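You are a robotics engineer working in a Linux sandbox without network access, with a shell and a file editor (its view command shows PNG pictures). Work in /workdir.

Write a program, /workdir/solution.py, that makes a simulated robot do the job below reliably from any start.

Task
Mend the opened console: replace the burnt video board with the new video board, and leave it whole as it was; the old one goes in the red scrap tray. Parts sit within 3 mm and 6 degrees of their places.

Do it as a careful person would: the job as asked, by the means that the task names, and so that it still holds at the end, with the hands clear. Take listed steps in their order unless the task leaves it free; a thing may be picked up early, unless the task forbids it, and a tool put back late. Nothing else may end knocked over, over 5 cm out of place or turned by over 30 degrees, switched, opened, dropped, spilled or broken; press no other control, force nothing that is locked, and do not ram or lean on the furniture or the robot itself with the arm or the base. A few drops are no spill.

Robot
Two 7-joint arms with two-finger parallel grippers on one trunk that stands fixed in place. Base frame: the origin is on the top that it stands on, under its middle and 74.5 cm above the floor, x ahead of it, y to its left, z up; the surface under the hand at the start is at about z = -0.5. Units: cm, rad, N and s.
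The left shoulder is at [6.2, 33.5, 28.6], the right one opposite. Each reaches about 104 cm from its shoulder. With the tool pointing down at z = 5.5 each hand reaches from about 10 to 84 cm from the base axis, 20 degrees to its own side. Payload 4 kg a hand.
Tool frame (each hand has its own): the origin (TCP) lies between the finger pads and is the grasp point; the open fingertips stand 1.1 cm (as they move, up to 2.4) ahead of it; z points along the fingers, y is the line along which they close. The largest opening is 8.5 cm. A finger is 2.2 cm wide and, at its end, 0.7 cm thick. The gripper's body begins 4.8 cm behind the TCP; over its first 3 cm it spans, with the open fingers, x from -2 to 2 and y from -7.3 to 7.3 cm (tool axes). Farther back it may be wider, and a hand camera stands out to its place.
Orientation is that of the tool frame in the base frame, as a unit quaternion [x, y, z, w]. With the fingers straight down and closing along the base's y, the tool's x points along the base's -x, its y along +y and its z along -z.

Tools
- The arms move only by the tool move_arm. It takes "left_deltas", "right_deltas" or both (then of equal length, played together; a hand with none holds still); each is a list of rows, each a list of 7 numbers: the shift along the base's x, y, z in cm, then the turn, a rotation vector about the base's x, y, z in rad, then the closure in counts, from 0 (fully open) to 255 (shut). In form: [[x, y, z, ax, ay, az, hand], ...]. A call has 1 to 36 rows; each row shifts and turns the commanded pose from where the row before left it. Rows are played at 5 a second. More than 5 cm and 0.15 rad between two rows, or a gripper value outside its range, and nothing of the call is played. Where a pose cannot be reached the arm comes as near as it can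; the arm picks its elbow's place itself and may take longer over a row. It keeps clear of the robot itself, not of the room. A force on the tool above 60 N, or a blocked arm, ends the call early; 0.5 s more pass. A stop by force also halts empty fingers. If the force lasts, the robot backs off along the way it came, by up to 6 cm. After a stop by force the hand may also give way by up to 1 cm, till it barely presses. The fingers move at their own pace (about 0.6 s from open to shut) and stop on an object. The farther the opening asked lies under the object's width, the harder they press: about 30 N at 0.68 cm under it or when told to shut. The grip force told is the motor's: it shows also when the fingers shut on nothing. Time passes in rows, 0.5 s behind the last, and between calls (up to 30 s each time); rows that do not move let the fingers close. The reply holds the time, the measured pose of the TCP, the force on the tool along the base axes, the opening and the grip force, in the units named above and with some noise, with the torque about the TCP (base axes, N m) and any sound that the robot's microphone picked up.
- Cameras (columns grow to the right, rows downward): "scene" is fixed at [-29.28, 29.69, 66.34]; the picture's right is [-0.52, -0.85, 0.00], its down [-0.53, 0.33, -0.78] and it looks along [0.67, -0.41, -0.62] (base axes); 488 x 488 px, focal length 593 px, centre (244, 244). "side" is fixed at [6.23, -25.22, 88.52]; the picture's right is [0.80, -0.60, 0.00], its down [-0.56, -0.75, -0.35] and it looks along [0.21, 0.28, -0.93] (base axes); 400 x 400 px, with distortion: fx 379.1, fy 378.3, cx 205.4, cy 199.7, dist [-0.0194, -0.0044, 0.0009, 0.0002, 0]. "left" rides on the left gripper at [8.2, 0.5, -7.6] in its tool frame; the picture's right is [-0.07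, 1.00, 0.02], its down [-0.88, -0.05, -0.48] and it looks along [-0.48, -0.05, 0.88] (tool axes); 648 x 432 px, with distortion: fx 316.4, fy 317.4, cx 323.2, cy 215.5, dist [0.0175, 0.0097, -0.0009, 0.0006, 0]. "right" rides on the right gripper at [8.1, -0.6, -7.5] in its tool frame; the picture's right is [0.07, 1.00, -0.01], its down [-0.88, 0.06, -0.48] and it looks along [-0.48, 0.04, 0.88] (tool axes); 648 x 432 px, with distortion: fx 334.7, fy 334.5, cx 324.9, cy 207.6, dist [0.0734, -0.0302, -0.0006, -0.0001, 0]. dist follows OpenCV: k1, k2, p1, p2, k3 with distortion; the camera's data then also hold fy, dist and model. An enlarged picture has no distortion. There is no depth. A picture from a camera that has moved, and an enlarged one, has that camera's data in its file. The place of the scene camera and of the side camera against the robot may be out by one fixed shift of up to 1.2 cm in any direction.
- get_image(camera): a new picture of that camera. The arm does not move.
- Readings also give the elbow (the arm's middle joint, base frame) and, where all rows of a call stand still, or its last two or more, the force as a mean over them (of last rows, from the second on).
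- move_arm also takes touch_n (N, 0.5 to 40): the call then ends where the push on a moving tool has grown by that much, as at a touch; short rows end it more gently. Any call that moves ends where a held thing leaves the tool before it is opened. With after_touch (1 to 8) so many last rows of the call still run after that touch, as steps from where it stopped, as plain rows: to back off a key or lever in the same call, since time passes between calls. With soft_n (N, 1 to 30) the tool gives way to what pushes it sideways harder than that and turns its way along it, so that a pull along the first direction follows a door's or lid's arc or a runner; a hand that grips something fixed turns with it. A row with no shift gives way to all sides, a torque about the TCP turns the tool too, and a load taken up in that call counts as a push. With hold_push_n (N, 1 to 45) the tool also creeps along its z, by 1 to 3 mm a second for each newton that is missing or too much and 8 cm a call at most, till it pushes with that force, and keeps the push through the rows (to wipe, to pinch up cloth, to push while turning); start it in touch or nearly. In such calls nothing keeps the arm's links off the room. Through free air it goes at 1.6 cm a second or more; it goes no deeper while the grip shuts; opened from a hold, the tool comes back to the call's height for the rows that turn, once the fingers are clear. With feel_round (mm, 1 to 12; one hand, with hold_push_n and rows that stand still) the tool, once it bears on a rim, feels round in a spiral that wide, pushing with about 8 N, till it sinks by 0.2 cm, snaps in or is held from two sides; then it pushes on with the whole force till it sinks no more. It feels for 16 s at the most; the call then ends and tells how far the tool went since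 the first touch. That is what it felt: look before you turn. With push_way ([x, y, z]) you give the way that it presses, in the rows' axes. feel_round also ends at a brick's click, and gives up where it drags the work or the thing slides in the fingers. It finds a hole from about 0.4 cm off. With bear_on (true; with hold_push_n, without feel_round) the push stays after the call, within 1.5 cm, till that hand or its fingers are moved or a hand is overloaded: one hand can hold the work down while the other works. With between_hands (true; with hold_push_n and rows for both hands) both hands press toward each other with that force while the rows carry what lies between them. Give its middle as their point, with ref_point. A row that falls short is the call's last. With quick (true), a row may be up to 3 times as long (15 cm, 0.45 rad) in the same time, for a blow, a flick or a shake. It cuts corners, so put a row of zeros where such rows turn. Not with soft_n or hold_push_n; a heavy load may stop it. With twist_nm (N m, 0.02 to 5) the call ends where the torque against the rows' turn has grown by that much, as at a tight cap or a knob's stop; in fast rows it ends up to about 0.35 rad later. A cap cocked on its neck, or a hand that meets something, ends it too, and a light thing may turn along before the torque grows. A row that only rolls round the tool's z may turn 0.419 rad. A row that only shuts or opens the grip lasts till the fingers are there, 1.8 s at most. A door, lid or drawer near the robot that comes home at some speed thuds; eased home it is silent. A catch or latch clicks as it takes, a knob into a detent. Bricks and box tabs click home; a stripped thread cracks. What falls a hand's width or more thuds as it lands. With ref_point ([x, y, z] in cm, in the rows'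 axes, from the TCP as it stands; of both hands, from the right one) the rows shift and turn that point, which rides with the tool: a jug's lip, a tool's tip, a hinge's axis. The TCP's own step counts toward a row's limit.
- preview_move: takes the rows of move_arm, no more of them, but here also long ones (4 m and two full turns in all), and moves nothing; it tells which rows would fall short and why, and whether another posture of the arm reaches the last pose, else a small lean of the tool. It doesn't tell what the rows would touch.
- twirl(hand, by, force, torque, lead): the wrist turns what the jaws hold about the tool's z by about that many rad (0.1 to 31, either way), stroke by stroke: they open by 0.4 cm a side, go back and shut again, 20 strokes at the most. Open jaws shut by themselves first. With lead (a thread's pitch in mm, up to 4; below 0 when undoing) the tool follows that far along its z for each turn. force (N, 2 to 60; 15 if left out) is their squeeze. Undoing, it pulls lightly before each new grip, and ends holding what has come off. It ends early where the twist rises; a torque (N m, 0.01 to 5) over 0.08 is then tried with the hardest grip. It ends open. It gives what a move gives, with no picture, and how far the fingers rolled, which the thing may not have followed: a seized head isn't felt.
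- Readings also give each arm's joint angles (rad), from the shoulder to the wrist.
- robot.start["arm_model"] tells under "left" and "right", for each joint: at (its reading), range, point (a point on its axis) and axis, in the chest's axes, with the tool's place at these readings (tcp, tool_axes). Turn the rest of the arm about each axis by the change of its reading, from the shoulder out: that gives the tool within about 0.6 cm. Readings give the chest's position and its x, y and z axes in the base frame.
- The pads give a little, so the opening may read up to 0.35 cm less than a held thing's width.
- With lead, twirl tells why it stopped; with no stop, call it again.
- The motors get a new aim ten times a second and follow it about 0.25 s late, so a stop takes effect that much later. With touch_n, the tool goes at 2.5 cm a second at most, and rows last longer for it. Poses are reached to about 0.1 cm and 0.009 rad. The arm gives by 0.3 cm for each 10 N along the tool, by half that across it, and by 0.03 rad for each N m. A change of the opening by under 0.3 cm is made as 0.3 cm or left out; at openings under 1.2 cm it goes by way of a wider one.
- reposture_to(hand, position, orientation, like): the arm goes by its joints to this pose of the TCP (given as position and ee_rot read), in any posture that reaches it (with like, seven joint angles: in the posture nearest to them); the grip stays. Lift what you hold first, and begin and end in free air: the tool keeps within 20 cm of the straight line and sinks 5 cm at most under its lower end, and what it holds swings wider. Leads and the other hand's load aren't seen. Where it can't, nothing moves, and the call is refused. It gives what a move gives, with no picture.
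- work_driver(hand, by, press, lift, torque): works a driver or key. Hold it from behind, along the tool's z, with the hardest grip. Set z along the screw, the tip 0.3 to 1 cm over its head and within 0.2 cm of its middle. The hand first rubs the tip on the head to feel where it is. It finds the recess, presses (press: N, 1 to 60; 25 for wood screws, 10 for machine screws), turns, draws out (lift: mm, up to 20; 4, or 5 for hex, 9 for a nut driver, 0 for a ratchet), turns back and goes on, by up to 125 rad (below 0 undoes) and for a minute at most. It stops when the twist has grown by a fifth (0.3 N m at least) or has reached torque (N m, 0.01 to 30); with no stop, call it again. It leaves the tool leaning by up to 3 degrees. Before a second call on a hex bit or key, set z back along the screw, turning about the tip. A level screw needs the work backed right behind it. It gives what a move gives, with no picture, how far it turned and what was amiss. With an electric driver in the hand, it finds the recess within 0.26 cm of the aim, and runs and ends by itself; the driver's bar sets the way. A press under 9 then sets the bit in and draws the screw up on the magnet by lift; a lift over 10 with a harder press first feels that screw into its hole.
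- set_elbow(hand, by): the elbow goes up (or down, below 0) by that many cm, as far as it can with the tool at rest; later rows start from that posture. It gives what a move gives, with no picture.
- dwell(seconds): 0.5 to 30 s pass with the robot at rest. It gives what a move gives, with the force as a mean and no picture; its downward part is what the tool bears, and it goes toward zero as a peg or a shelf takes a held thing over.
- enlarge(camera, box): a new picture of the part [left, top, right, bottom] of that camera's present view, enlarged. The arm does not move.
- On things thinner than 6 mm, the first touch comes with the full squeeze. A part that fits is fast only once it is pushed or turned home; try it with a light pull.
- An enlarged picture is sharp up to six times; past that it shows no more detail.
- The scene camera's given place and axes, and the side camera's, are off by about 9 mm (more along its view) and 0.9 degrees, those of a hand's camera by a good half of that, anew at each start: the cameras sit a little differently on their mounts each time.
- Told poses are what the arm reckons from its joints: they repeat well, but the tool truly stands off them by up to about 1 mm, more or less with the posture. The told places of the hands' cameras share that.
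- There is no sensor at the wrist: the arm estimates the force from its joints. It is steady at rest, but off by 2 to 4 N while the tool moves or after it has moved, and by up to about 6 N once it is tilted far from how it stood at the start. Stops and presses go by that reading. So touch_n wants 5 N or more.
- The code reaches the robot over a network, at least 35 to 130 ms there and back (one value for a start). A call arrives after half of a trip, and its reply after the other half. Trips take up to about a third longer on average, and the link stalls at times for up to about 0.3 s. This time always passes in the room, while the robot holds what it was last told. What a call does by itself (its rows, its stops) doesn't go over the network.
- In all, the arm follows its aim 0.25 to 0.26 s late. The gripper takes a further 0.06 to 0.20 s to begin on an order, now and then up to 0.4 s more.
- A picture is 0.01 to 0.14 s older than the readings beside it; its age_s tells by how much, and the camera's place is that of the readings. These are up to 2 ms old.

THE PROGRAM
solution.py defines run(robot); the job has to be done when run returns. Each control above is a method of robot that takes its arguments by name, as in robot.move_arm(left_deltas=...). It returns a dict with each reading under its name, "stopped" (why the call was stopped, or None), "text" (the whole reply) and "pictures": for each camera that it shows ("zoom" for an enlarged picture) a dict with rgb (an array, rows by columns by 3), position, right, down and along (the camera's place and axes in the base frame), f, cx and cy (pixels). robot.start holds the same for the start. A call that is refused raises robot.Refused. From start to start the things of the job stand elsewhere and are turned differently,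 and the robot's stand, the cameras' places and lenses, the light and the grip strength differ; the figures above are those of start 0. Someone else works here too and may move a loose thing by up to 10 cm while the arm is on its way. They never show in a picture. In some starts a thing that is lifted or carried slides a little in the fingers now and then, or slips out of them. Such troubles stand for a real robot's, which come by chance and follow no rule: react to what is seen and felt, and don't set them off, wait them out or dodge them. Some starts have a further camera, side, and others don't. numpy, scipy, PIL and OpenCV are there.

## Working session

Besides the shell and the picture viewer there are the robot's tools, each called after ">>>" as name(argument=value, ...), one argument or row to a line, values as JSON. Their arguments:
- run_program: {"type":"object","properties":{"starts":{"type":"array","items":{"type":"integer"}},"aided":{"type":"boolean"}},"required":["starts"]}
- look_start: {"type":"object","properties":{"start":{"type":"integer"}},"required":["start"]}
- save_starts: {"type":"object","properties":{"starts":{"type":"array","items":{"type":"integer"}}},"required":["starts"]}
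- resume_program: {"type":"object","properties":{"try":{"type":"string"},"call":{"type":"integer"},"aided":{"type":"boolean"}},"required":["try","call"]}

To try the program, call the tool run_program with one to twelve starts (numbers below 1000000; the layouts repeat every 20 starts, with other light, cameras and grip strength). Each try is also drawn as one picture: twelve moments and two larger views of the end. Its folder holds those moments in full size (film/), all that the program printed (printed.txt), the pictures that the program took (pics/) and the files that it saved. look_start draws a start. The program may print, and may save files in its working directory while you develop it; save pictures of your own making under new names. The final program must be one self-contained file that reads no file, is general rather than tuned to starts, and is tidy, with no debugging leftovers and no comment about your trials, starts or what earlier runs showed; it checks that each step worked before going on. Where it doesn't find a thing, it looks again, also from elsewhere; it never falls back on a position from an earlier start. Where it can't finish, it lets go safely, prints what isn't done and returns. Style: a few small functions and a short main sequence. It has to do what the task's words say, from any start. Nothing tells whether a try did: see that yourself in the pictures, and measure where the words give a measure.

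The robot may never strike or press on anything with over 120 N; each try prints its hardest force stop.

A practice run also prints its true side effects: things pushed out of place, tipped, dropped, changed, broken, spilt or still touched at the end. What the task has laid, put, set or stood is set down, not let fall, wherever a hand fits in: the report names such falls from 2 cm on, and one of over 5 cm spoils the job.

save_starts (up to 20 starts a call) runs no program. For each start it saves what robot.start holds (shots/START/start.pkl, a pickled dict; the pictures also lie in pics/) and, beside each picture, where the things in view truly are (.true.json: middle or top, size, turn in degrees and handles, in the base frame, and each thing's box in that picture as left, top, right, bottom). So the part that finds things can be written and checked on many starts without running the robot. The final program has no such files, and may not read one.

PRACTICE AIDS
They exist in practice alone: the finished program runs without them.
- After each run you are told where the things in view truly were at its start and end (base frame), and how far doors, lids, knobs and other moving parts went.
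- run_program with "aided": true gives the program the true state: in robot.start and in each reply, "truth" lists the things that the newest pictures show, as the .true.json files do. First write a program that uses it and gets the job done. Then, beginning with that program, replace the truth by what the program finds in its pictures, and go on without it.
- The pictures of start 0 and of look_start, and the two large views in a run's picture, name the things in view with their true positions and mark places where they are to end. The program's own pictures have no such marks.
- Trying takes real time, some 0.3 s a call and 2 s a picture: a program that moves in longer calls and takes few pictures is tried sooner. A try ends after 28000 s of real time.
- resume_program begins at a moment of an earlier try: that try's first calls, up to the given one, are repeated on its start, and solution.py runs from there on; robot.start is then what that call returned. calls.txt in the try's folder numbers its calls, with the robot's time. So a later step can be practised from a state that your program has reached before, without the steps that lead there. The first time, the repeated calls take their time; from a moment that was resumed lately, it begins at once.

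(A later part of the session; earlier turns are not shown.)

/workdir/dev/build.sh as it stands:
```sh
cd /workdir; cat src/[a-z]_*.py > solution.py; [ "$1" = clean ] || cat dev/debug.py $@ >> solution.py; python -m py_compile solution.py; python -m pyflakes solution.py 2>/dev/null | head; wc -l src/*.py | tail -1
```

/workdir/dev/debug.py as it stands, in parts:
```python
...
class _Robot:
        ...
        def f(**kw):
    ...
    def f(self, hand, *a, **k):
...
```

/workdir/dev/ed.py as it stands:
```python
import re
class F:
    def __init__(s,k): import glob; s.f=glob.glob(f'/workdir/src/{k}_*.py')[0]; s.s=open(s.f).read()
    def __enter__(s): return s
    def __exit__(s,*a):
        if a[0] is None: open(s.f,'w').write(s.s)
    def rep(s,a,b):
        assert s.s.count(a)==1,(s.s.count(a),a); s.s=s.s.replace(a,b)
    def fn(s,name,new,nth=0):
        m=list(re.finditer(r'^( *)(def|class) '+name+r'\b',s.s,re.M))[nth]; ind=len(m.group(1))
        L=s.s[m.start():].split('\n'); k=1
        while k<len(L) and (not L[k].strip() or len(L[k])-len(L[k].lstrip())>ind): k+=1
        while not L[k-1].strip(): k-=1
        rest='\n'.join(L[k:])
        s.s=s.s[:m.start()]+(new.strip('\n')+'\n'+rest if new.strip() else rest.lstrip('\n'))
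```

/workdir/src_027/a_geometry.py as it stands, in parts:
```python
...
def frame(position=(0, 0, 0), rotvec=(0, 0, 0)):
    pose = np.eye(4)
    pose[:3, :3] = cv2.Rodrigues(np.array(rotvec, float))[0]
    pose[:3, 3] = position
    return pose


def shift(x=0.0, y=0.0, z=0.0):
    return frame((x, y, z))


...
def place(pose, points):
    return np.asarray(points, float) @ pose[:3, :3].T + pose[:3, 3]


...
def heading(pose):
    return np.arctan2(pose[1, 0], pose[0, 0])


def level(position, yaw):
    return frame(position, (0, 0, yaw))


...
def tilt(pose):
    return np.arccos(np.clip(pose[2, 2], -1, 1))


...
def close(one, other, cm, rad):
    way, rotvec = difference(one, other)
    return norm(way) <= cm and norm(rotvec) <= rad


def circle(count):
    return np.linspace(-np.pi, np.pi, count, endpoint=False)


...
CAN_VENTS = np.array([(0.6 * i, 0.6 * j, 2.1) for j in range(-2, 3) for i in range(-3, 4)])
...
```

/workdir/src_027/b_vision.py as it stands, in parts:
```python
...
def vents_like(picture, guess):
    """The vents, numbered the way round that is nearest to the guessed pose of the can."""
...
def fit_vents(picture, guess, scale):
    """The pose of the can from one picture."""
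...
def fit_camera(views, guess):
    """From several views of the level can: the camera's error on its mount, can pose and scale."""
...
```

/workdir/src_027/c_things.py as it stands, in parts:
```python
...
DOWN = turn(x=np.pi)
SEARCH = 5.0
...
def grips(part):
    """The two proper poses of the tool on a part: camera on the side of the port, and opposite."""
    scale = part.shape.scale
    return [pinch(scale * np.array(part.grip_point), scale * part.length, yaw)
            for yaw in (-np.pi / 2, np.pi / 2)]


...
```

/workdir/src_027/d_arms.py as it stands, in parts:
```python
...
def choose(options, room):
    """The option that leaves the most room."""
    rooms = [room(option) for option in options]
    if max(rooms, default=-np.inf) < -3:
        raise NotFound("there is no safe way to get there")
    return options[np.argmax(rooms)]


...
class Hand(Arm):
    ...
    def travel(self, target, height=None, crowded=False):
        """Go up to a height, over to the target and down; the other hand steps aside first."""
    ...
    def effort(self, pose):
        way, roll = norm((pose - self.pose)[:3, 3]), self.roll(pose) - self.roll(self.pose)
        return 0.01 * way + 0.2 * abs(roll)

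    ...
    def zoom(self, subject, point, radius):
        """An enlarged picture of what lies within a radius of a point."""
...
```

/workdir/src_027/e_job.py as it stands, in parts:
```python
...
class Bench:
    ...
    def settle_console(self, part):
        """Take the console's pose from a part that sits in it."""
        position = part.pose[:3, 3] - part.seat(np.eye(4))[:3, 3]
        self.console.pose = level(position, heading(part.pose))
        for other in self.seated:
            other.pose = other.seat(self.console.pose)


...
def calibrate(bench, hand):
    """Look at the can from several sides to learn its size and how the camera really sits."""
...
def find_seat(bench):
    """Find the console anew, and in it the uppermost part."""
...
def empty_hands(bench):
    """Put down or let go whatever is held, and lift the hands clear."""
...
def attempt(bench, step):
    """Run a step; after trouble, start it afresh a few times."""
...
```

View /tmp/a.png

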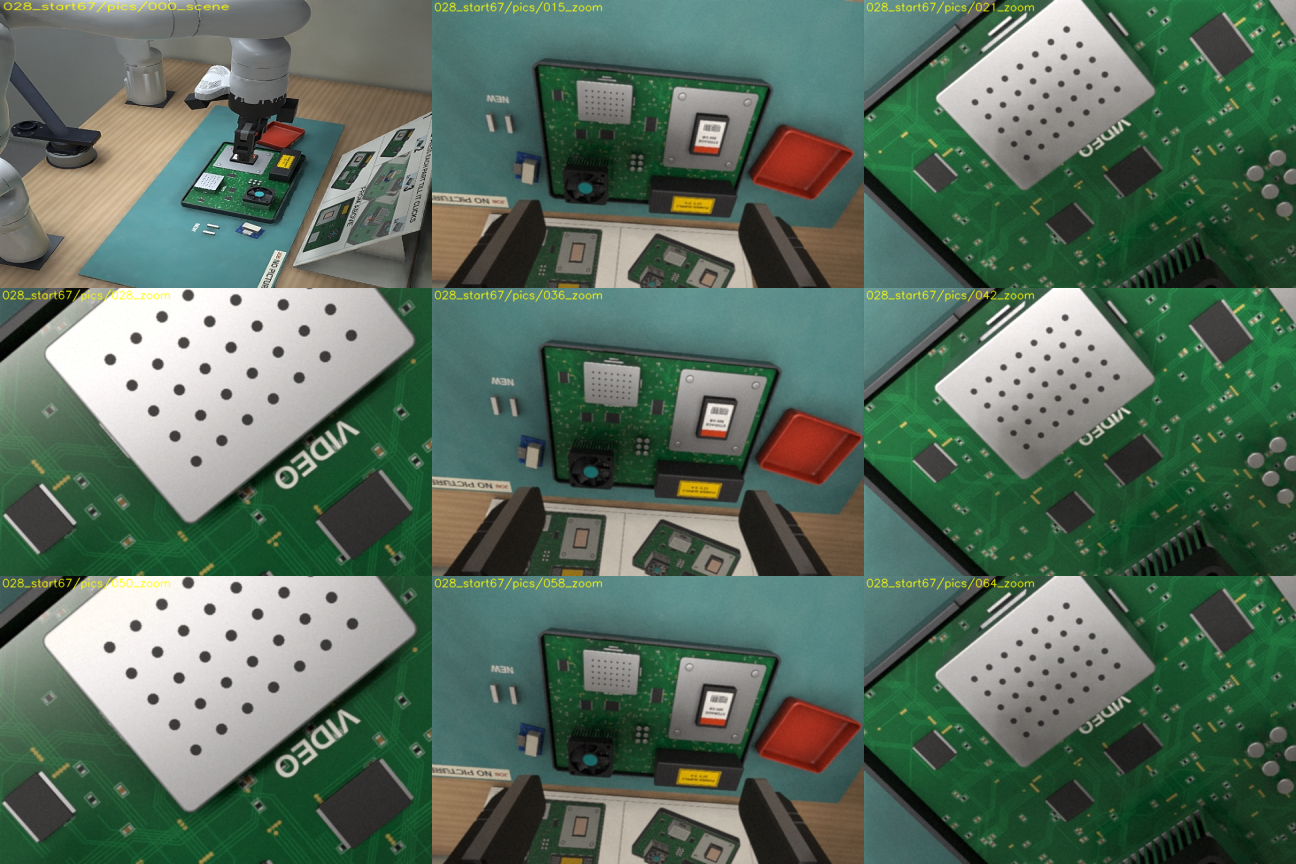

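```bash
cd /workdir && cat > /tmp/e.py <<'E'
import sys; sys.path.insert(0,'/workdir/dev')
from ed import F
with F('c') as f:
    f.rep("        self.blocked = []\n","        self.hemmed_in = False\n")
with F('d') as f:
    f.rep("        self.latched = False\n","        self.latched = False\n        self.setbacks = []\n")
    f.rep('''    def viewpoint(self''','''    def misgivings(self, poses):
        """Poses in which a step went wrong count against a plan, so the next try differs."""
        return 1.5 * sum(any(close(pose, old, 5, 0.25) for pose in poses) for old in self.setbacks)

    def viewpoint(self''')
with F('e') as f:
    f.fn('calibrate','''def calibrate(bench, hand):
    """Look at the can from several sides to learn its size and how the camera really sits."""
    first, top = bench.console.pose, CAN_VENTS.mean(0)
    stations = (27, 0, 0.1), (16, 0, 0.4), (13, 0.5, -0.1), (15, 1.5, 0)
    tours = [[hand.viewpoint(place(first, top), distance, yaw + way * swing, pitch)
              for distance, swing, pitch in stations] for yaw in circle(16) for way in (-1, 1)]
    tour = choose(tours, lambda way: hand.room(way) - hand.effort(way[0]) - hand.misgivings(way))
    guess, views = first, []
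    for pose in tour:
        hand.travel(frame((guess - first)[:3, 3]) @ pose, bench.mat.height + 8)
        seen = fit_vents(hand.zoom(bench.can, place(guess, top), SEARCH + 2), guess, 1.0)
        picture = hand.zoom(bench.can, place(seen, top), 3)
        views.append((picture, *vents_like(picture, seen)))
        sight = seen[:3, 3] - picture.eye
        guess = level(seen[:3, 3] + sight * (guess[2, 3] - seen[2, 3]) / sight[2], heading(seen))
    hand.camera_error, bench.can.pose, scale = fit_camera(views, guess)
    bench.settle_console(bench.can)
    return scale
''')
    f.rep('''    if not close(hand.pose, part.pose @ grip, 0.4, 0.1):
        part.blocked.append(part.pose @ grip)
''','''    part.hemmed_in = not close(hand.pose, part.pose @ grip, 0.4, 0.1)
    if part.hemmed_in:
''')
    f.rep("    part.blocked.clear()\n","")
    f.rep('''        return (bench.room(hand, [pose, pose @ shift(z=-3.5)], opening) - 2 * tilt(pose @ DOWN)
                - 3 * sum(close(pose, old, 0.5, 0.2) for old in part.blocked))
''','''        return (bench.room(hand, [pose, pose @ shift(z=-3.5)], opening) - 2 * tilt(pose @ DOWN)
                - hand.misgivings([pose]))
''')
    f.rep("if part.blocked or","if part.hemmed_in or")
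    f.rep('''    poses = [part.pose, part.pose @ shift(z=3.5)] + ([] if goal is None else [goal])
    hands = [bench.puller] if part in (*bench.seated, bench.burnt) else bench.hands
    options = [(hand, grip, 2.5 * rank) for hand in hands for rank, grip in enumerate(grips(part))]
    hand, grip, _ = choose(options, lambda option: (
        option[0].room([pose @ option[1] for pose in poses]) - option[2]
        - 0.01 * norm(option[0].pose[:3, 3] - part.middle)))
''','''    hand, grip = best_grip(bench, part, part.pose if goal is None else goal)
''')
    f.rep('''def pick_up(bench, part, goal=None):
    """Take a part with the hand and grip that suit it both here and at its goal."""
''','''def best_grip(bench, part, goal):
    """The hand and the grip that suit a part both where it is and at its goal."""
    def room(option):
        hand, (rank, grip) = option
        poses = [pose @ grip for pose in (part.pose, part.pose @ shift(z=3.5), goal)]
        return (hand.room(poses) - hand.misgivings(poses) - 2.5 * rank
                - 0.01 * norm(hand.pose[:3, 3] - part.middle))

    hands = [bench.puller] if part in (*bench.seated, bench.burnt) else bench.hands
    hand, (_, grip) = choose(list(product(hands, enumerate(grips(part)))), room)
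    return hand, grip


def pick_up(bench, part, goal=None):
    """Take a part off its seat or from where it lies, and return the hand that holds it."""
''')
    f.fn('attempt','''def attempt(bench, step):
    """Run a step; after trouble, start it afresh a few times."""
    for hand in bench.hands:
        hand.setbacks.clear()
    for number in range(8):
        try:
            if number:
                empty_hands(bench)
                if step is not survey:
                    find_seat(bench)
            step(bench)
            return True
        except (Trouble, ValueError, RuntimeError, cv2.error) as trouble:
            print(f"Trouble: {trouble}.")
            for hand in bench.hands:
                hand.setbacks = hand.setbacks[-2:] + [hand.pose]
    return False
''')
E
python /tmp/e.py; awk 'length>100{print FNR": "$0}' src/*.py; sh dev/build.sh
```

```text
 1444 total
```

>>> run_program(
  starts=[67],
  aided=true,
)

```text
start 67: the program ran to its end; ended at 410 s after 341 calls; force stops 0; side effects: none; picture: runs/029_start67/film.png
truly, at the start (base frame, cm): new video board middle [44.0, -17.8, 1.3], turned -16.0 degrees; steel shield can middle [32.9, -5.8, 3.4], turned -94.0 degrees; red scrap tray top [42.0, 19.4, 0.9], turned -108.0 degrees; video board leaflet middle [64.8, -6.0, 13.0], turned -95.0 degrees; opened console middle [39.3, -1.0, 3.1], turned -94.0 degrees; red scrap tray middle [42.0, 19.4, 1.7], turned 72.0 degrees; teal job board middle [37.2, -3.6, 0.5], turned -94.0 degrees
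truly, at the end (base frame, cm): new video board middle [32.9, -5.8, 3.4], turned -94.0 degrees; steel shield can middle [32.9, -5.8, 3.4], turned -94.0 degrees; burnt video board middle [41.2, 18.7, 1.6], turned -66.0 degrees; red scrap tray top [42.0, 19.4, 0.9], turned -108.0 degrees; teal job board middle [37.2, -3.6, 0.5], turned -94.0 degrees; opened console middle [39.3, -1.0, 3.1], turned -94.0 degrees; red scrap tray middle [42.0, 19.4, 1.7], turned 72.0 degrees; video board leaflet middle [64.8, -6.0, 13.0], turned -95.0 degrees
Trouble: the new board is not where it was expected.
The console is mended.
calls 341 real 432 s cpu 20
```

>>> run_program(
  starts=[72,73,74,75,76,77,78,79,80,81,82,83],
  aided=true,
)

```text
start 72: the program ran to its end; ended at 335 s after 274 calls; force stops 0; side effects: none; picture: runs/030_start72/film.png
truly, at the start (base frame, cm): new video board middle [40.4, -25.2, 1.3], turned -83.0 degrees; steel shield can middle [28.6, -8.2, 3.5], turned -79.0 degrees; red scrap tray top [30.6, 19.3, 1.0], turned -68.0 degrees; video board leaflet middle [59.2, 0.0, 13.0], turned -79.0 degrees; red scrap tray middle [30.6, 19.3, 1.8], turned 112.0 degrees; opened console middle [33.7, -1.8, 3.2], turned -79.0 degrees; teal job board middle [32.4, -5.0, 0.5], turned -79.0 degrees
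truly, at the end (base frame, cm): new video board middle [28.6, -8.2, 3.5], turned -79.0 degrees; steel shield can middle [28.6, -8.2, 3.5], turned -79.0 degrees; burnt video board middle [29.9, 18.4, 1.7], turned -45.0 degrees; red scrap tray top [30.6, 19.3, 1.0], turned -68.0 degrees; teal job board middle [32.4, -5.0, 0.5], turned -79.0 degrees; opened console middle [33.7, -1.8, 3.2], turned -79.0 degrees; red scrap tray middle [30.6, 19.3, 1.8], turned 112.0 degrees; video board leaflet middle [59.2, 0.0, 13.0], turned -79.0 degrees
The console is mended.
calls 274 real 377 s cpu 11

start 73: the program ran to its end; ended at 446 s after 319 calls; force stops 0; side effects: none; picture: runs/030_start73/film.png
truly, at the start (base frame, cm): new video board middle [37.8, -21.4, 0.8], turned 124.0 degrees; steel shield can middle [29.1, -9.0, 2.9], turned -88.0 degrees; red scrap tray top [32.3, 17.1, 0.5], turned -163.0 degrees; video board leaflet middle [58.9, -7.3, 12.6], turned -89.0 degrees; opened console middle [34.8, -3.8, 2.6], turned -88.0 degrees; red scrap tray middle [32.3, 17.1, 1.3], turned 17.0 degrees; teal job board middle [31.6, -8.0, 0.1], turned -89.0 degrees
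truly, at the end (base frame, cm): new video board middle [29.1, -9.0, 2.9], turned -88.0 degrees; steel shield can middle [29.1, -9.0, 2.9], turned -88.0 degrees; burnt video board middle [32.2, 17.8, 1.2], turned -166.0 degrees; red scrap tray top [32.3, 17.1, 0.5], turned -163.0 degrees; teal job board middle [31.7, -8.0, 0.1], turned -89.0 degrees; opened console middle [34.8, -3.7, 2.6], turned -88.0 degrees; video board leaflet middle [58.9, -7.3, 12.6], turned -89.0 degrees; red scrap tray middle [32.3, 17.1, 1.3], turned 17.0 degrees
Trouble: the burnt board is not between the fingers.
The console is mended.
calls 319 real 475 s cpu 15

start 74: the program ran to its end; ended at 1967 s after 1591 calls; force stops 0; side effects: none; picture: runs/030_start74/film.png
truly, at the start (base frame, cm): new video board middle [48.2, -22.5, 1.4], turned -65.0 degrees; steel shield can middle [36.7, -10.2, 3.5], turned -60.0 degrees; red scrap tray top [35.3, 18.9, 1.0], turned -137.0 degrees; red scrap tray middle [35.3, 18.9, 1.8], turned 43.0 degrees; opened console middle [39.3, -2.7, 3.2], turned -60.0 degrees; video board leaflet middle [63.6, 2.0, 13.2], turned -76.0 degrees; teal job board middle [37.2, -4.4, 0.7], turned -76.0 degrees
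truly, at the end (base frame, cm): new video board middle [40.1, 5.6, 6.5], turned -49.0 degrees; steel shield can middle [31.2, -13.7, 1.8], turned -60.0 degrees; burnt video board middle [37.6, 5.7, 3.5], turned -57.0 degrees; red scrap tray top [35.3, 18.9, 1.1], turned -137.0 degrees; opened console middle [39.3, -2.7, 3.2], turned -60.0 degrees; teal job board middle [37.2, -4.4, 0.7], turned -76.0 degrees; red scrap tray middle [35.3, 18.9, 1.8], turned 43.0 degrees; video board leaflet middle [64.1, 2.8, 13.2], turned -75.0 degrees; white plug middle [51.7, -76.7, 0.5], turned 14.0 degrees; yellow plug middle [48.2, -77.5, 0.5], turned 14.0 degrees
Trouble: the burnt board is not between the fingers.
Trouble: the fingers met something beside the burnt board.
Trouble: the burnt board is not where it was expected.
Trouble: the fingers met something beside the burnt board.
Trouble: the fingers met something beside the burnt board.
Trouble: the burnt board is not between the fingers.
Trouble: the burnt board is not between the fingers.
Trouble: the fingers met something beside the burnt board.
Not done: put the burnt board in the scrap tray; fit the new board; put the shield can back.
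calls 1591 real 2518 s cpu 821

start 75: the program ran to its end; ended at 320 s after 251 calls; force stops 0; side effects: none; picture: runs/030_start75/film.png
truly, at the start (base frame, cm): new video board middle [36.9, -16.0, 1.6], turned -3.0 degrees; steel shield can middle [28.1, -1.5, 3.3], turned -88.0 degrees; red scrap tray top [34.6, 25.4, 0.8], turned -82.0 degrees; video board leaflet middle [59.4, 2.0, 12.9], turned -88.0 degrees; opened console middle [34.0, 4.0, 3.0], turned -88.0 degrees; red scrap tray middle [34.6, 25.4, 1.6], turned 98.0 degrees; teal job board middle [32.1, 1.1, 0.4], turned -88.0 degrees
truly, at the end (base frame, cm): new video board middle [28.1, -1.4, 3.3], turned -88.0 degrees; steel shield can middle [28.1, -1.4, 3.3], turned -89.0 degrees; burnt video board middle [34.3, 24.9, 1.5], turned -45.0 degrees; red scrap tray top [34.6, 25.4, 0.8], turned -82.0 degrees; red scrap tray middle [34.6, 25.4, 1.6], turned 98.0 degrees; teal job board middle [32.2, 1.1, 0.4], turned -88.0 degrees; opened console middle [34.1, 4.1, 3.0], turned -88.0 degrees; video board leaflet middle [59.4, 2.0, 12.9], turned -88.0 degrees
The console is mended.
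calls 251 real 358 s cpu 11

start 76: the program ran to its end; ended at 335 s after 250 calls; force stops 0; side effects: none; picture: runs/030_start76/film.png
truly, at the start (base frame, cm): new video board middle [42.1, -23.2, 1.4], turned 35.0 degrees; steel shield can middle [30.9, -5.6, 3.4], turned -102.0 degrees; red scrap tray top [38.9, 20.0, 1.1], turned 165.0 degrees; red scrap tray middle [38.9, 20.0, 1.9], turned -15.0 degrees; video board leaflet middle [63.3, -8.8, 13.3], turned -96.0 degrees; opened console middle [37.3, -2.1, 3.1], turned -102.0 degrees; teal job board middle [36.2, -6.0, 0.8], turned -96.0 degrees
truly, at the end (base frame, cm): new video board middle [31.0, -5.6, 3.3], turned -102.0 degrees; steel shield can middle [31.0, -5.6, 3.4], turned -102.0 degrees; burnt video board middle [38.5, 19.6, 1.8], turned -67.0 degrees; red scrap tray top [38.9, 20.0, 1.1], turned 165.0 degrees; opened console middle [37.4, -2.1, 3.1], turned -102.0 degrees; teal job board middle [36.2, -6.0, 0.8], turned -96.0 degrees; red scrap tray middle [38.9, 20.0, 1.9], turned -15.0 degrees; video board leaflet middle [63.3, -8.8, 13.3], turned -96.0 degrees
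The console is mended.
calls 250 real 385 s cpu 12

start 77: the program ran to its end; ended at 579 s after 449 calls; force stops 0; side effects: none; picture: runs/030_start77/film.png
truly, at the start (base frame, cm): new video board middle [37.4, -20.0, 0.9], turned -50.0 degrees; steel shield can middle [32.9, -6.9, 2.8], turned -96.0 degrees; red scrap tray top [40.7, 20.0, 0.6], turned 171.0 degrees; red scrap tray middle [40.7, 20.0, 1.4], turned -9.0 degrees; opened console middle [38.8, -2.8, 2.5], turned -96.0 degrees; teal job board middle [36.6, -6.9, 0.2], turned -97.0 degrees; video board leaflet middle [63.9, -10.1, 12.7], turned -98.0 degrees
truly, at the end (base frame, cm): new video board middle [32.9, -6.9, 2.8], turned -96.0 degrees; steel shield can middle [32.9, -6.9, 2.8], turned -96.0 degrees; burnt video board middle [40.0, 19.7, 1.3], turned -50.0 degrees; red scrap tray top [40.7, 20.0, 0.6], turned 171.0 degrees; opened console middle [38.8, -2.8, 2.5], turned -96.0 degrees; teal job board middle [36.6, -6.8, 0.2], turned -97.0 degrees; video board leaflet middle [63.9, -10.1, 12.7], turned -98.0 degrees; red scrap tray middle [40.7, 20.0, 1.4], turned -9.0 degrees
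Trouble: the shield can is not between the fingers.
Trouble: the burnt board is not between the fingers.
The console is mended.
calls 449 real 607 s cpu 45

start 78: the program ran to its end; ended at 426 s after 328 calls; force stops 0; side effects: none; picture: runs/030_start78/film.png
truly, at the start (base frame, cm): new video board middle [34.9, 0.6, 1.3], turned 9.0 degrees; steel shield can middle [41.3, 16.6, 3.4], turned -152.0 degrees; burnt video board middle [41.3, 16.6, 3.3], turned -152.0 degrees; red scrap tray top [66.6, 25.1, 1.0], turned 102.0 degrees; video board leaflet middle [59.4, -9.9, 13.1], turned -147.0 degrees; teal job board middle [43.0, 12.1, 0.6], turned -146.0 degrees; opened console middle [48.4, 13.7, 3.1], turned -152.0 degrees; red scrap tray middle [66.6, 25.1, 1.9], turned -78.0 degrees
truly, at the end (base frame, cm): new video board middle [41.3, 16.6, 3.3], turned -152.0 degrees; steel shield can middle [41.3, 16.6, 3.4], turned -152.0 degrees; burnt video board middle [66.1, 25.6, 1.7], turned -142.0 degrees; red scrap tray top [66.6, 25.1, 1.0], turned 102.0 degrees; opened console middle [48.4, 13.8, 3.1], turned -152.0 degrees; teal job board middle [43.0, 12.1, 0.6], turned -146.0 degrees; video board leaflet middle [59.4, -9.9, 13.1], turned -147.0 degrees; red scrap tray middle [66.6, 25.1, 1.9], turned -78.0 degrees
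Trouble: the new board is not between the fingers.
The console is mended.
calls 328 real 477 s cpu 14

start 79: the program ran to its end; ended at 407 s after 293 calls; force stops 0; side effects: none; picture: runs/030_start79/film.png
truly, at the start (base frame, cm): new video board middle [45.1, -20.0, 1.3], turned 47.0 degrees; steel shield can middle [27.5, -6.1, 3.5], turned -98.0 degrees; red scrap tray top [33.1, 22.9, 1.0], turned 52.0 degrees; red scrap tray middle [33.1, 22.9, 1.8], turned -128.0 degrees; opened console middle [34.3, -1.7, 3.2], turned -98.0 degrees; video board leaflet middle [61.0, -1.9, 13.1], turned -87.0 degrees; teal job board middle [33.4, -3.7, 0.6], turned -87.0 degrees
truly, at the end (base frame, cm): new video board middle [27.5, -6.1, 3.5], turned -98.0 degrees; steel shield can middle [27.5, -6.1, 3.5], turned -98.0 degrees; burnt video board middle [32.7, 22.5, 1.7], turned -50.0 degrees; red scrap tray top [33.1, 22.9, 1.0], turned 52.0 degrees; opened console middle [34.3, -1.7, 3.2], turned -98.0 degrees; teal job board middle [33.4, -3.7, 0.6], turned -87.0 degrees; red scrap tray middle [33.1, 22.9, 1.8], turned -128.0 degrees; video board leaflet middle [61.0, -1.9, 13.1], turned -87.0 degrees
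The console is mended.
calls 293 real 442 s cpu 13

start 80: the program ran to its end; ended at 397 s after 312 calls; force stops 0; side effects: none; picture: runs/030_start80/film.png
truly, at the start (base frame, cm): new video board middle [34.0, -19.4, 0.9], turned 41.0 degrees; steel shield can middle [24.6, -7.9, 2.8], turned -75.0 degrees; red scrap tray top [23.5, 19.2, 0.7], turned -81.0 degrees; video board leaflet middle [52.1, 6.6, 12.7], turned -77.0 degrees; red scrap tray middle [23.5, 19.2, 1.5], turned 99.0 degrees; opened console middle [28.7, -2.0, 2.5], turned -75.0 degrees; teal job board middle [26.6, -5.2, 0.2], turned -77.0 degrees
truly, at the end (base frame, cm): new video board middle [24.6, -7.8, 2.8], turned -75.0 degrees; steel shield can middle [24.6, -7.8, 2.8], turned -75.0 degrees; burnt video board middle [22.8, 19.1, 1.3], turned -54.0 degrees; red scrap tray top [23.5, 19.2, 0.7], turned -81.0 degrees; teal job board middle [26.6, -5.2, 0.2], turned -77.0 degrees; opened console middle [28.7, -1.9, 2.5], turned -75.0 degrees; red scrap tray middle [23.5, 19.2, 1.5], turned 99.0 degrees; video board leaflet middle [52.1, 6.6, 12.7], turned -77.0 degrees
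The console is mended.
calls 312 real 435 s cpu 17

start 81: the program ran to its end; ended at 382 s after 274 calls; force stops 0; side effects: none; picture: runs/030_start81/film.png
truly, at the start (base frame, cm): new video board middle [41.5, -25.7, 0.8], turned 135.0 degrees; steel shield can middle [30.3, -10.5, 3.0], turned -102.0 degrees; red scrap tray top [40.7, 15.1, 0.4], turned -101.0 degrees; red scrap tray middle [40.7, 15.1, 1.2], turned 79.0 degrees; opened console middle [37.4, -6.5, 2.7], turned -102.0 degrees; video board leaflet middle [62.3, -14.5, 12.5], turned -101.0 degrees; teal job board middle [35.4, -7.7, 0.1], turned -101.0 degrees
truly, at the end (base frame, cm): new video board middle [30.2, -10.4, 2.9], turned -102.0 degrees; steel shield can middle [30.2, -10.4, 3.0], turned -102.0 degrees; burnt video board middle [39.9, 14.8, 1.2], turned -73.0 degrees; red scrap tray top [40.7, 15.1, 0.4], turned -101.0 degrees; opened console middle [37.3, -6.5, 2.7], turned -102.0 degrees; teal job board middle [35.4, -7.7, 0.1], turned -101.0 degrees; red scrap tray middle [40.7, 15.1, 1.2], turned 79.0 degrees; video board leaflet middle [62.3, -14.5, 12.5], turned -101.0 degrees
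The console is mended.
calls 274 real 407 s cpu 12

start 82: the program ran to its end; ended at 336 s after 253 calls; force stops 0; side effects: none; picture: runs/030_start82/film.png
truly, at the start (base frame, cm): new video board middle [37.4, -20.5, 0.9], turned -119.0 degrees; steel shield can middle [31.4, -6.5, 2.5], turned -88.0 degrees; red scrap tray top [38.2, 20.7, 0.2], turned -97.0 degrees; video board leaflet middle [62.2, -4.6, 12.3], turned -92.0 degrees; red scrap tray middle [38.2, 20.7, 1.1], turned 83.0 degrees; opened console middle [37.1, -1.3, 2.2], turned -88.0 degrees; teal job board middle [34.2, -2.5, -0.2], turned -92.0 degrees
truly, at the end (base frame, cm): new video board middle [31.4, -6.3, 2.5], turned -88.0 degrees; steel shield can middle [31.4, -6.3, 2.5], turned -89.0 degrees; burnt video board middle [37.7, 20.2, 0.9], turned -51.0 degrees; red scrap tray top [38.2, 20.7, 0.2], turned -97.0 degrees; opened console middle [37.1, -1.1, 2.2], turned -89.0 degrees; teal job board middle [34.3, -2.4, -0.2], turned -92.0 degrees; video board leaflet middle [62.2, -4.6, 12.3], turned -92.0 degrees; red scrap tray middle [38.2, 20.7, 1.1], turned 83.0 degrees
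The console is mended.
calls 253 real 380 s cpu 11

start 83: the program ran to its end; ended at 414 s after 346 calls; force stops 0; side effects: none; picture: runs/030_start83/film.png
truly, at the start (base frame, cm): new video board middle [38.8, -16.0, 0.8], turned 86.0 degrees; steel shield can middle [31.9, -3.8, 2.9], turned -93.0 degrees; red scrap tray top [42.7, 24.2, 0.5], turned 74.0 degrees; red scrap tray middle [42.7, 24.2, 1.3], turned -106.0 degrees; video board leaflet middle [64.2, -7.2, 12.6], turned -99.0 degrees; opened console middle [38.1, 1.0, 2.6], turned -93.0 degrees; teal job board middle [37.3, -2.8, 0.1], turned -99.0 degrees
truly, at the end (base frame, cm): steel shield can middle [32.0, -3.8, 2.9], turned -94.0 degrees; burnt video board middle [42.1, 23.7, 1.2], turned -58.0 degrees; red scrap tray top [42.7, 24.2, 0.5], turned 74.0 degrees; opened console middle [38.2, 1.0, 2.6], turned -93.0 degrees; teal job board middle [37.3, -2.8, 0.1], turned -99.0 degrees; video board leaflet middle [64.2, -7.2, 12.6], turned -99.0 degrees; red scrap tray middle [42.7, 24.2, 1.3], turned -106.0 degrees
Trouble: the new board is not where it was expected.
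The console is mended.
calls 346 real 473 s cpu 27
```

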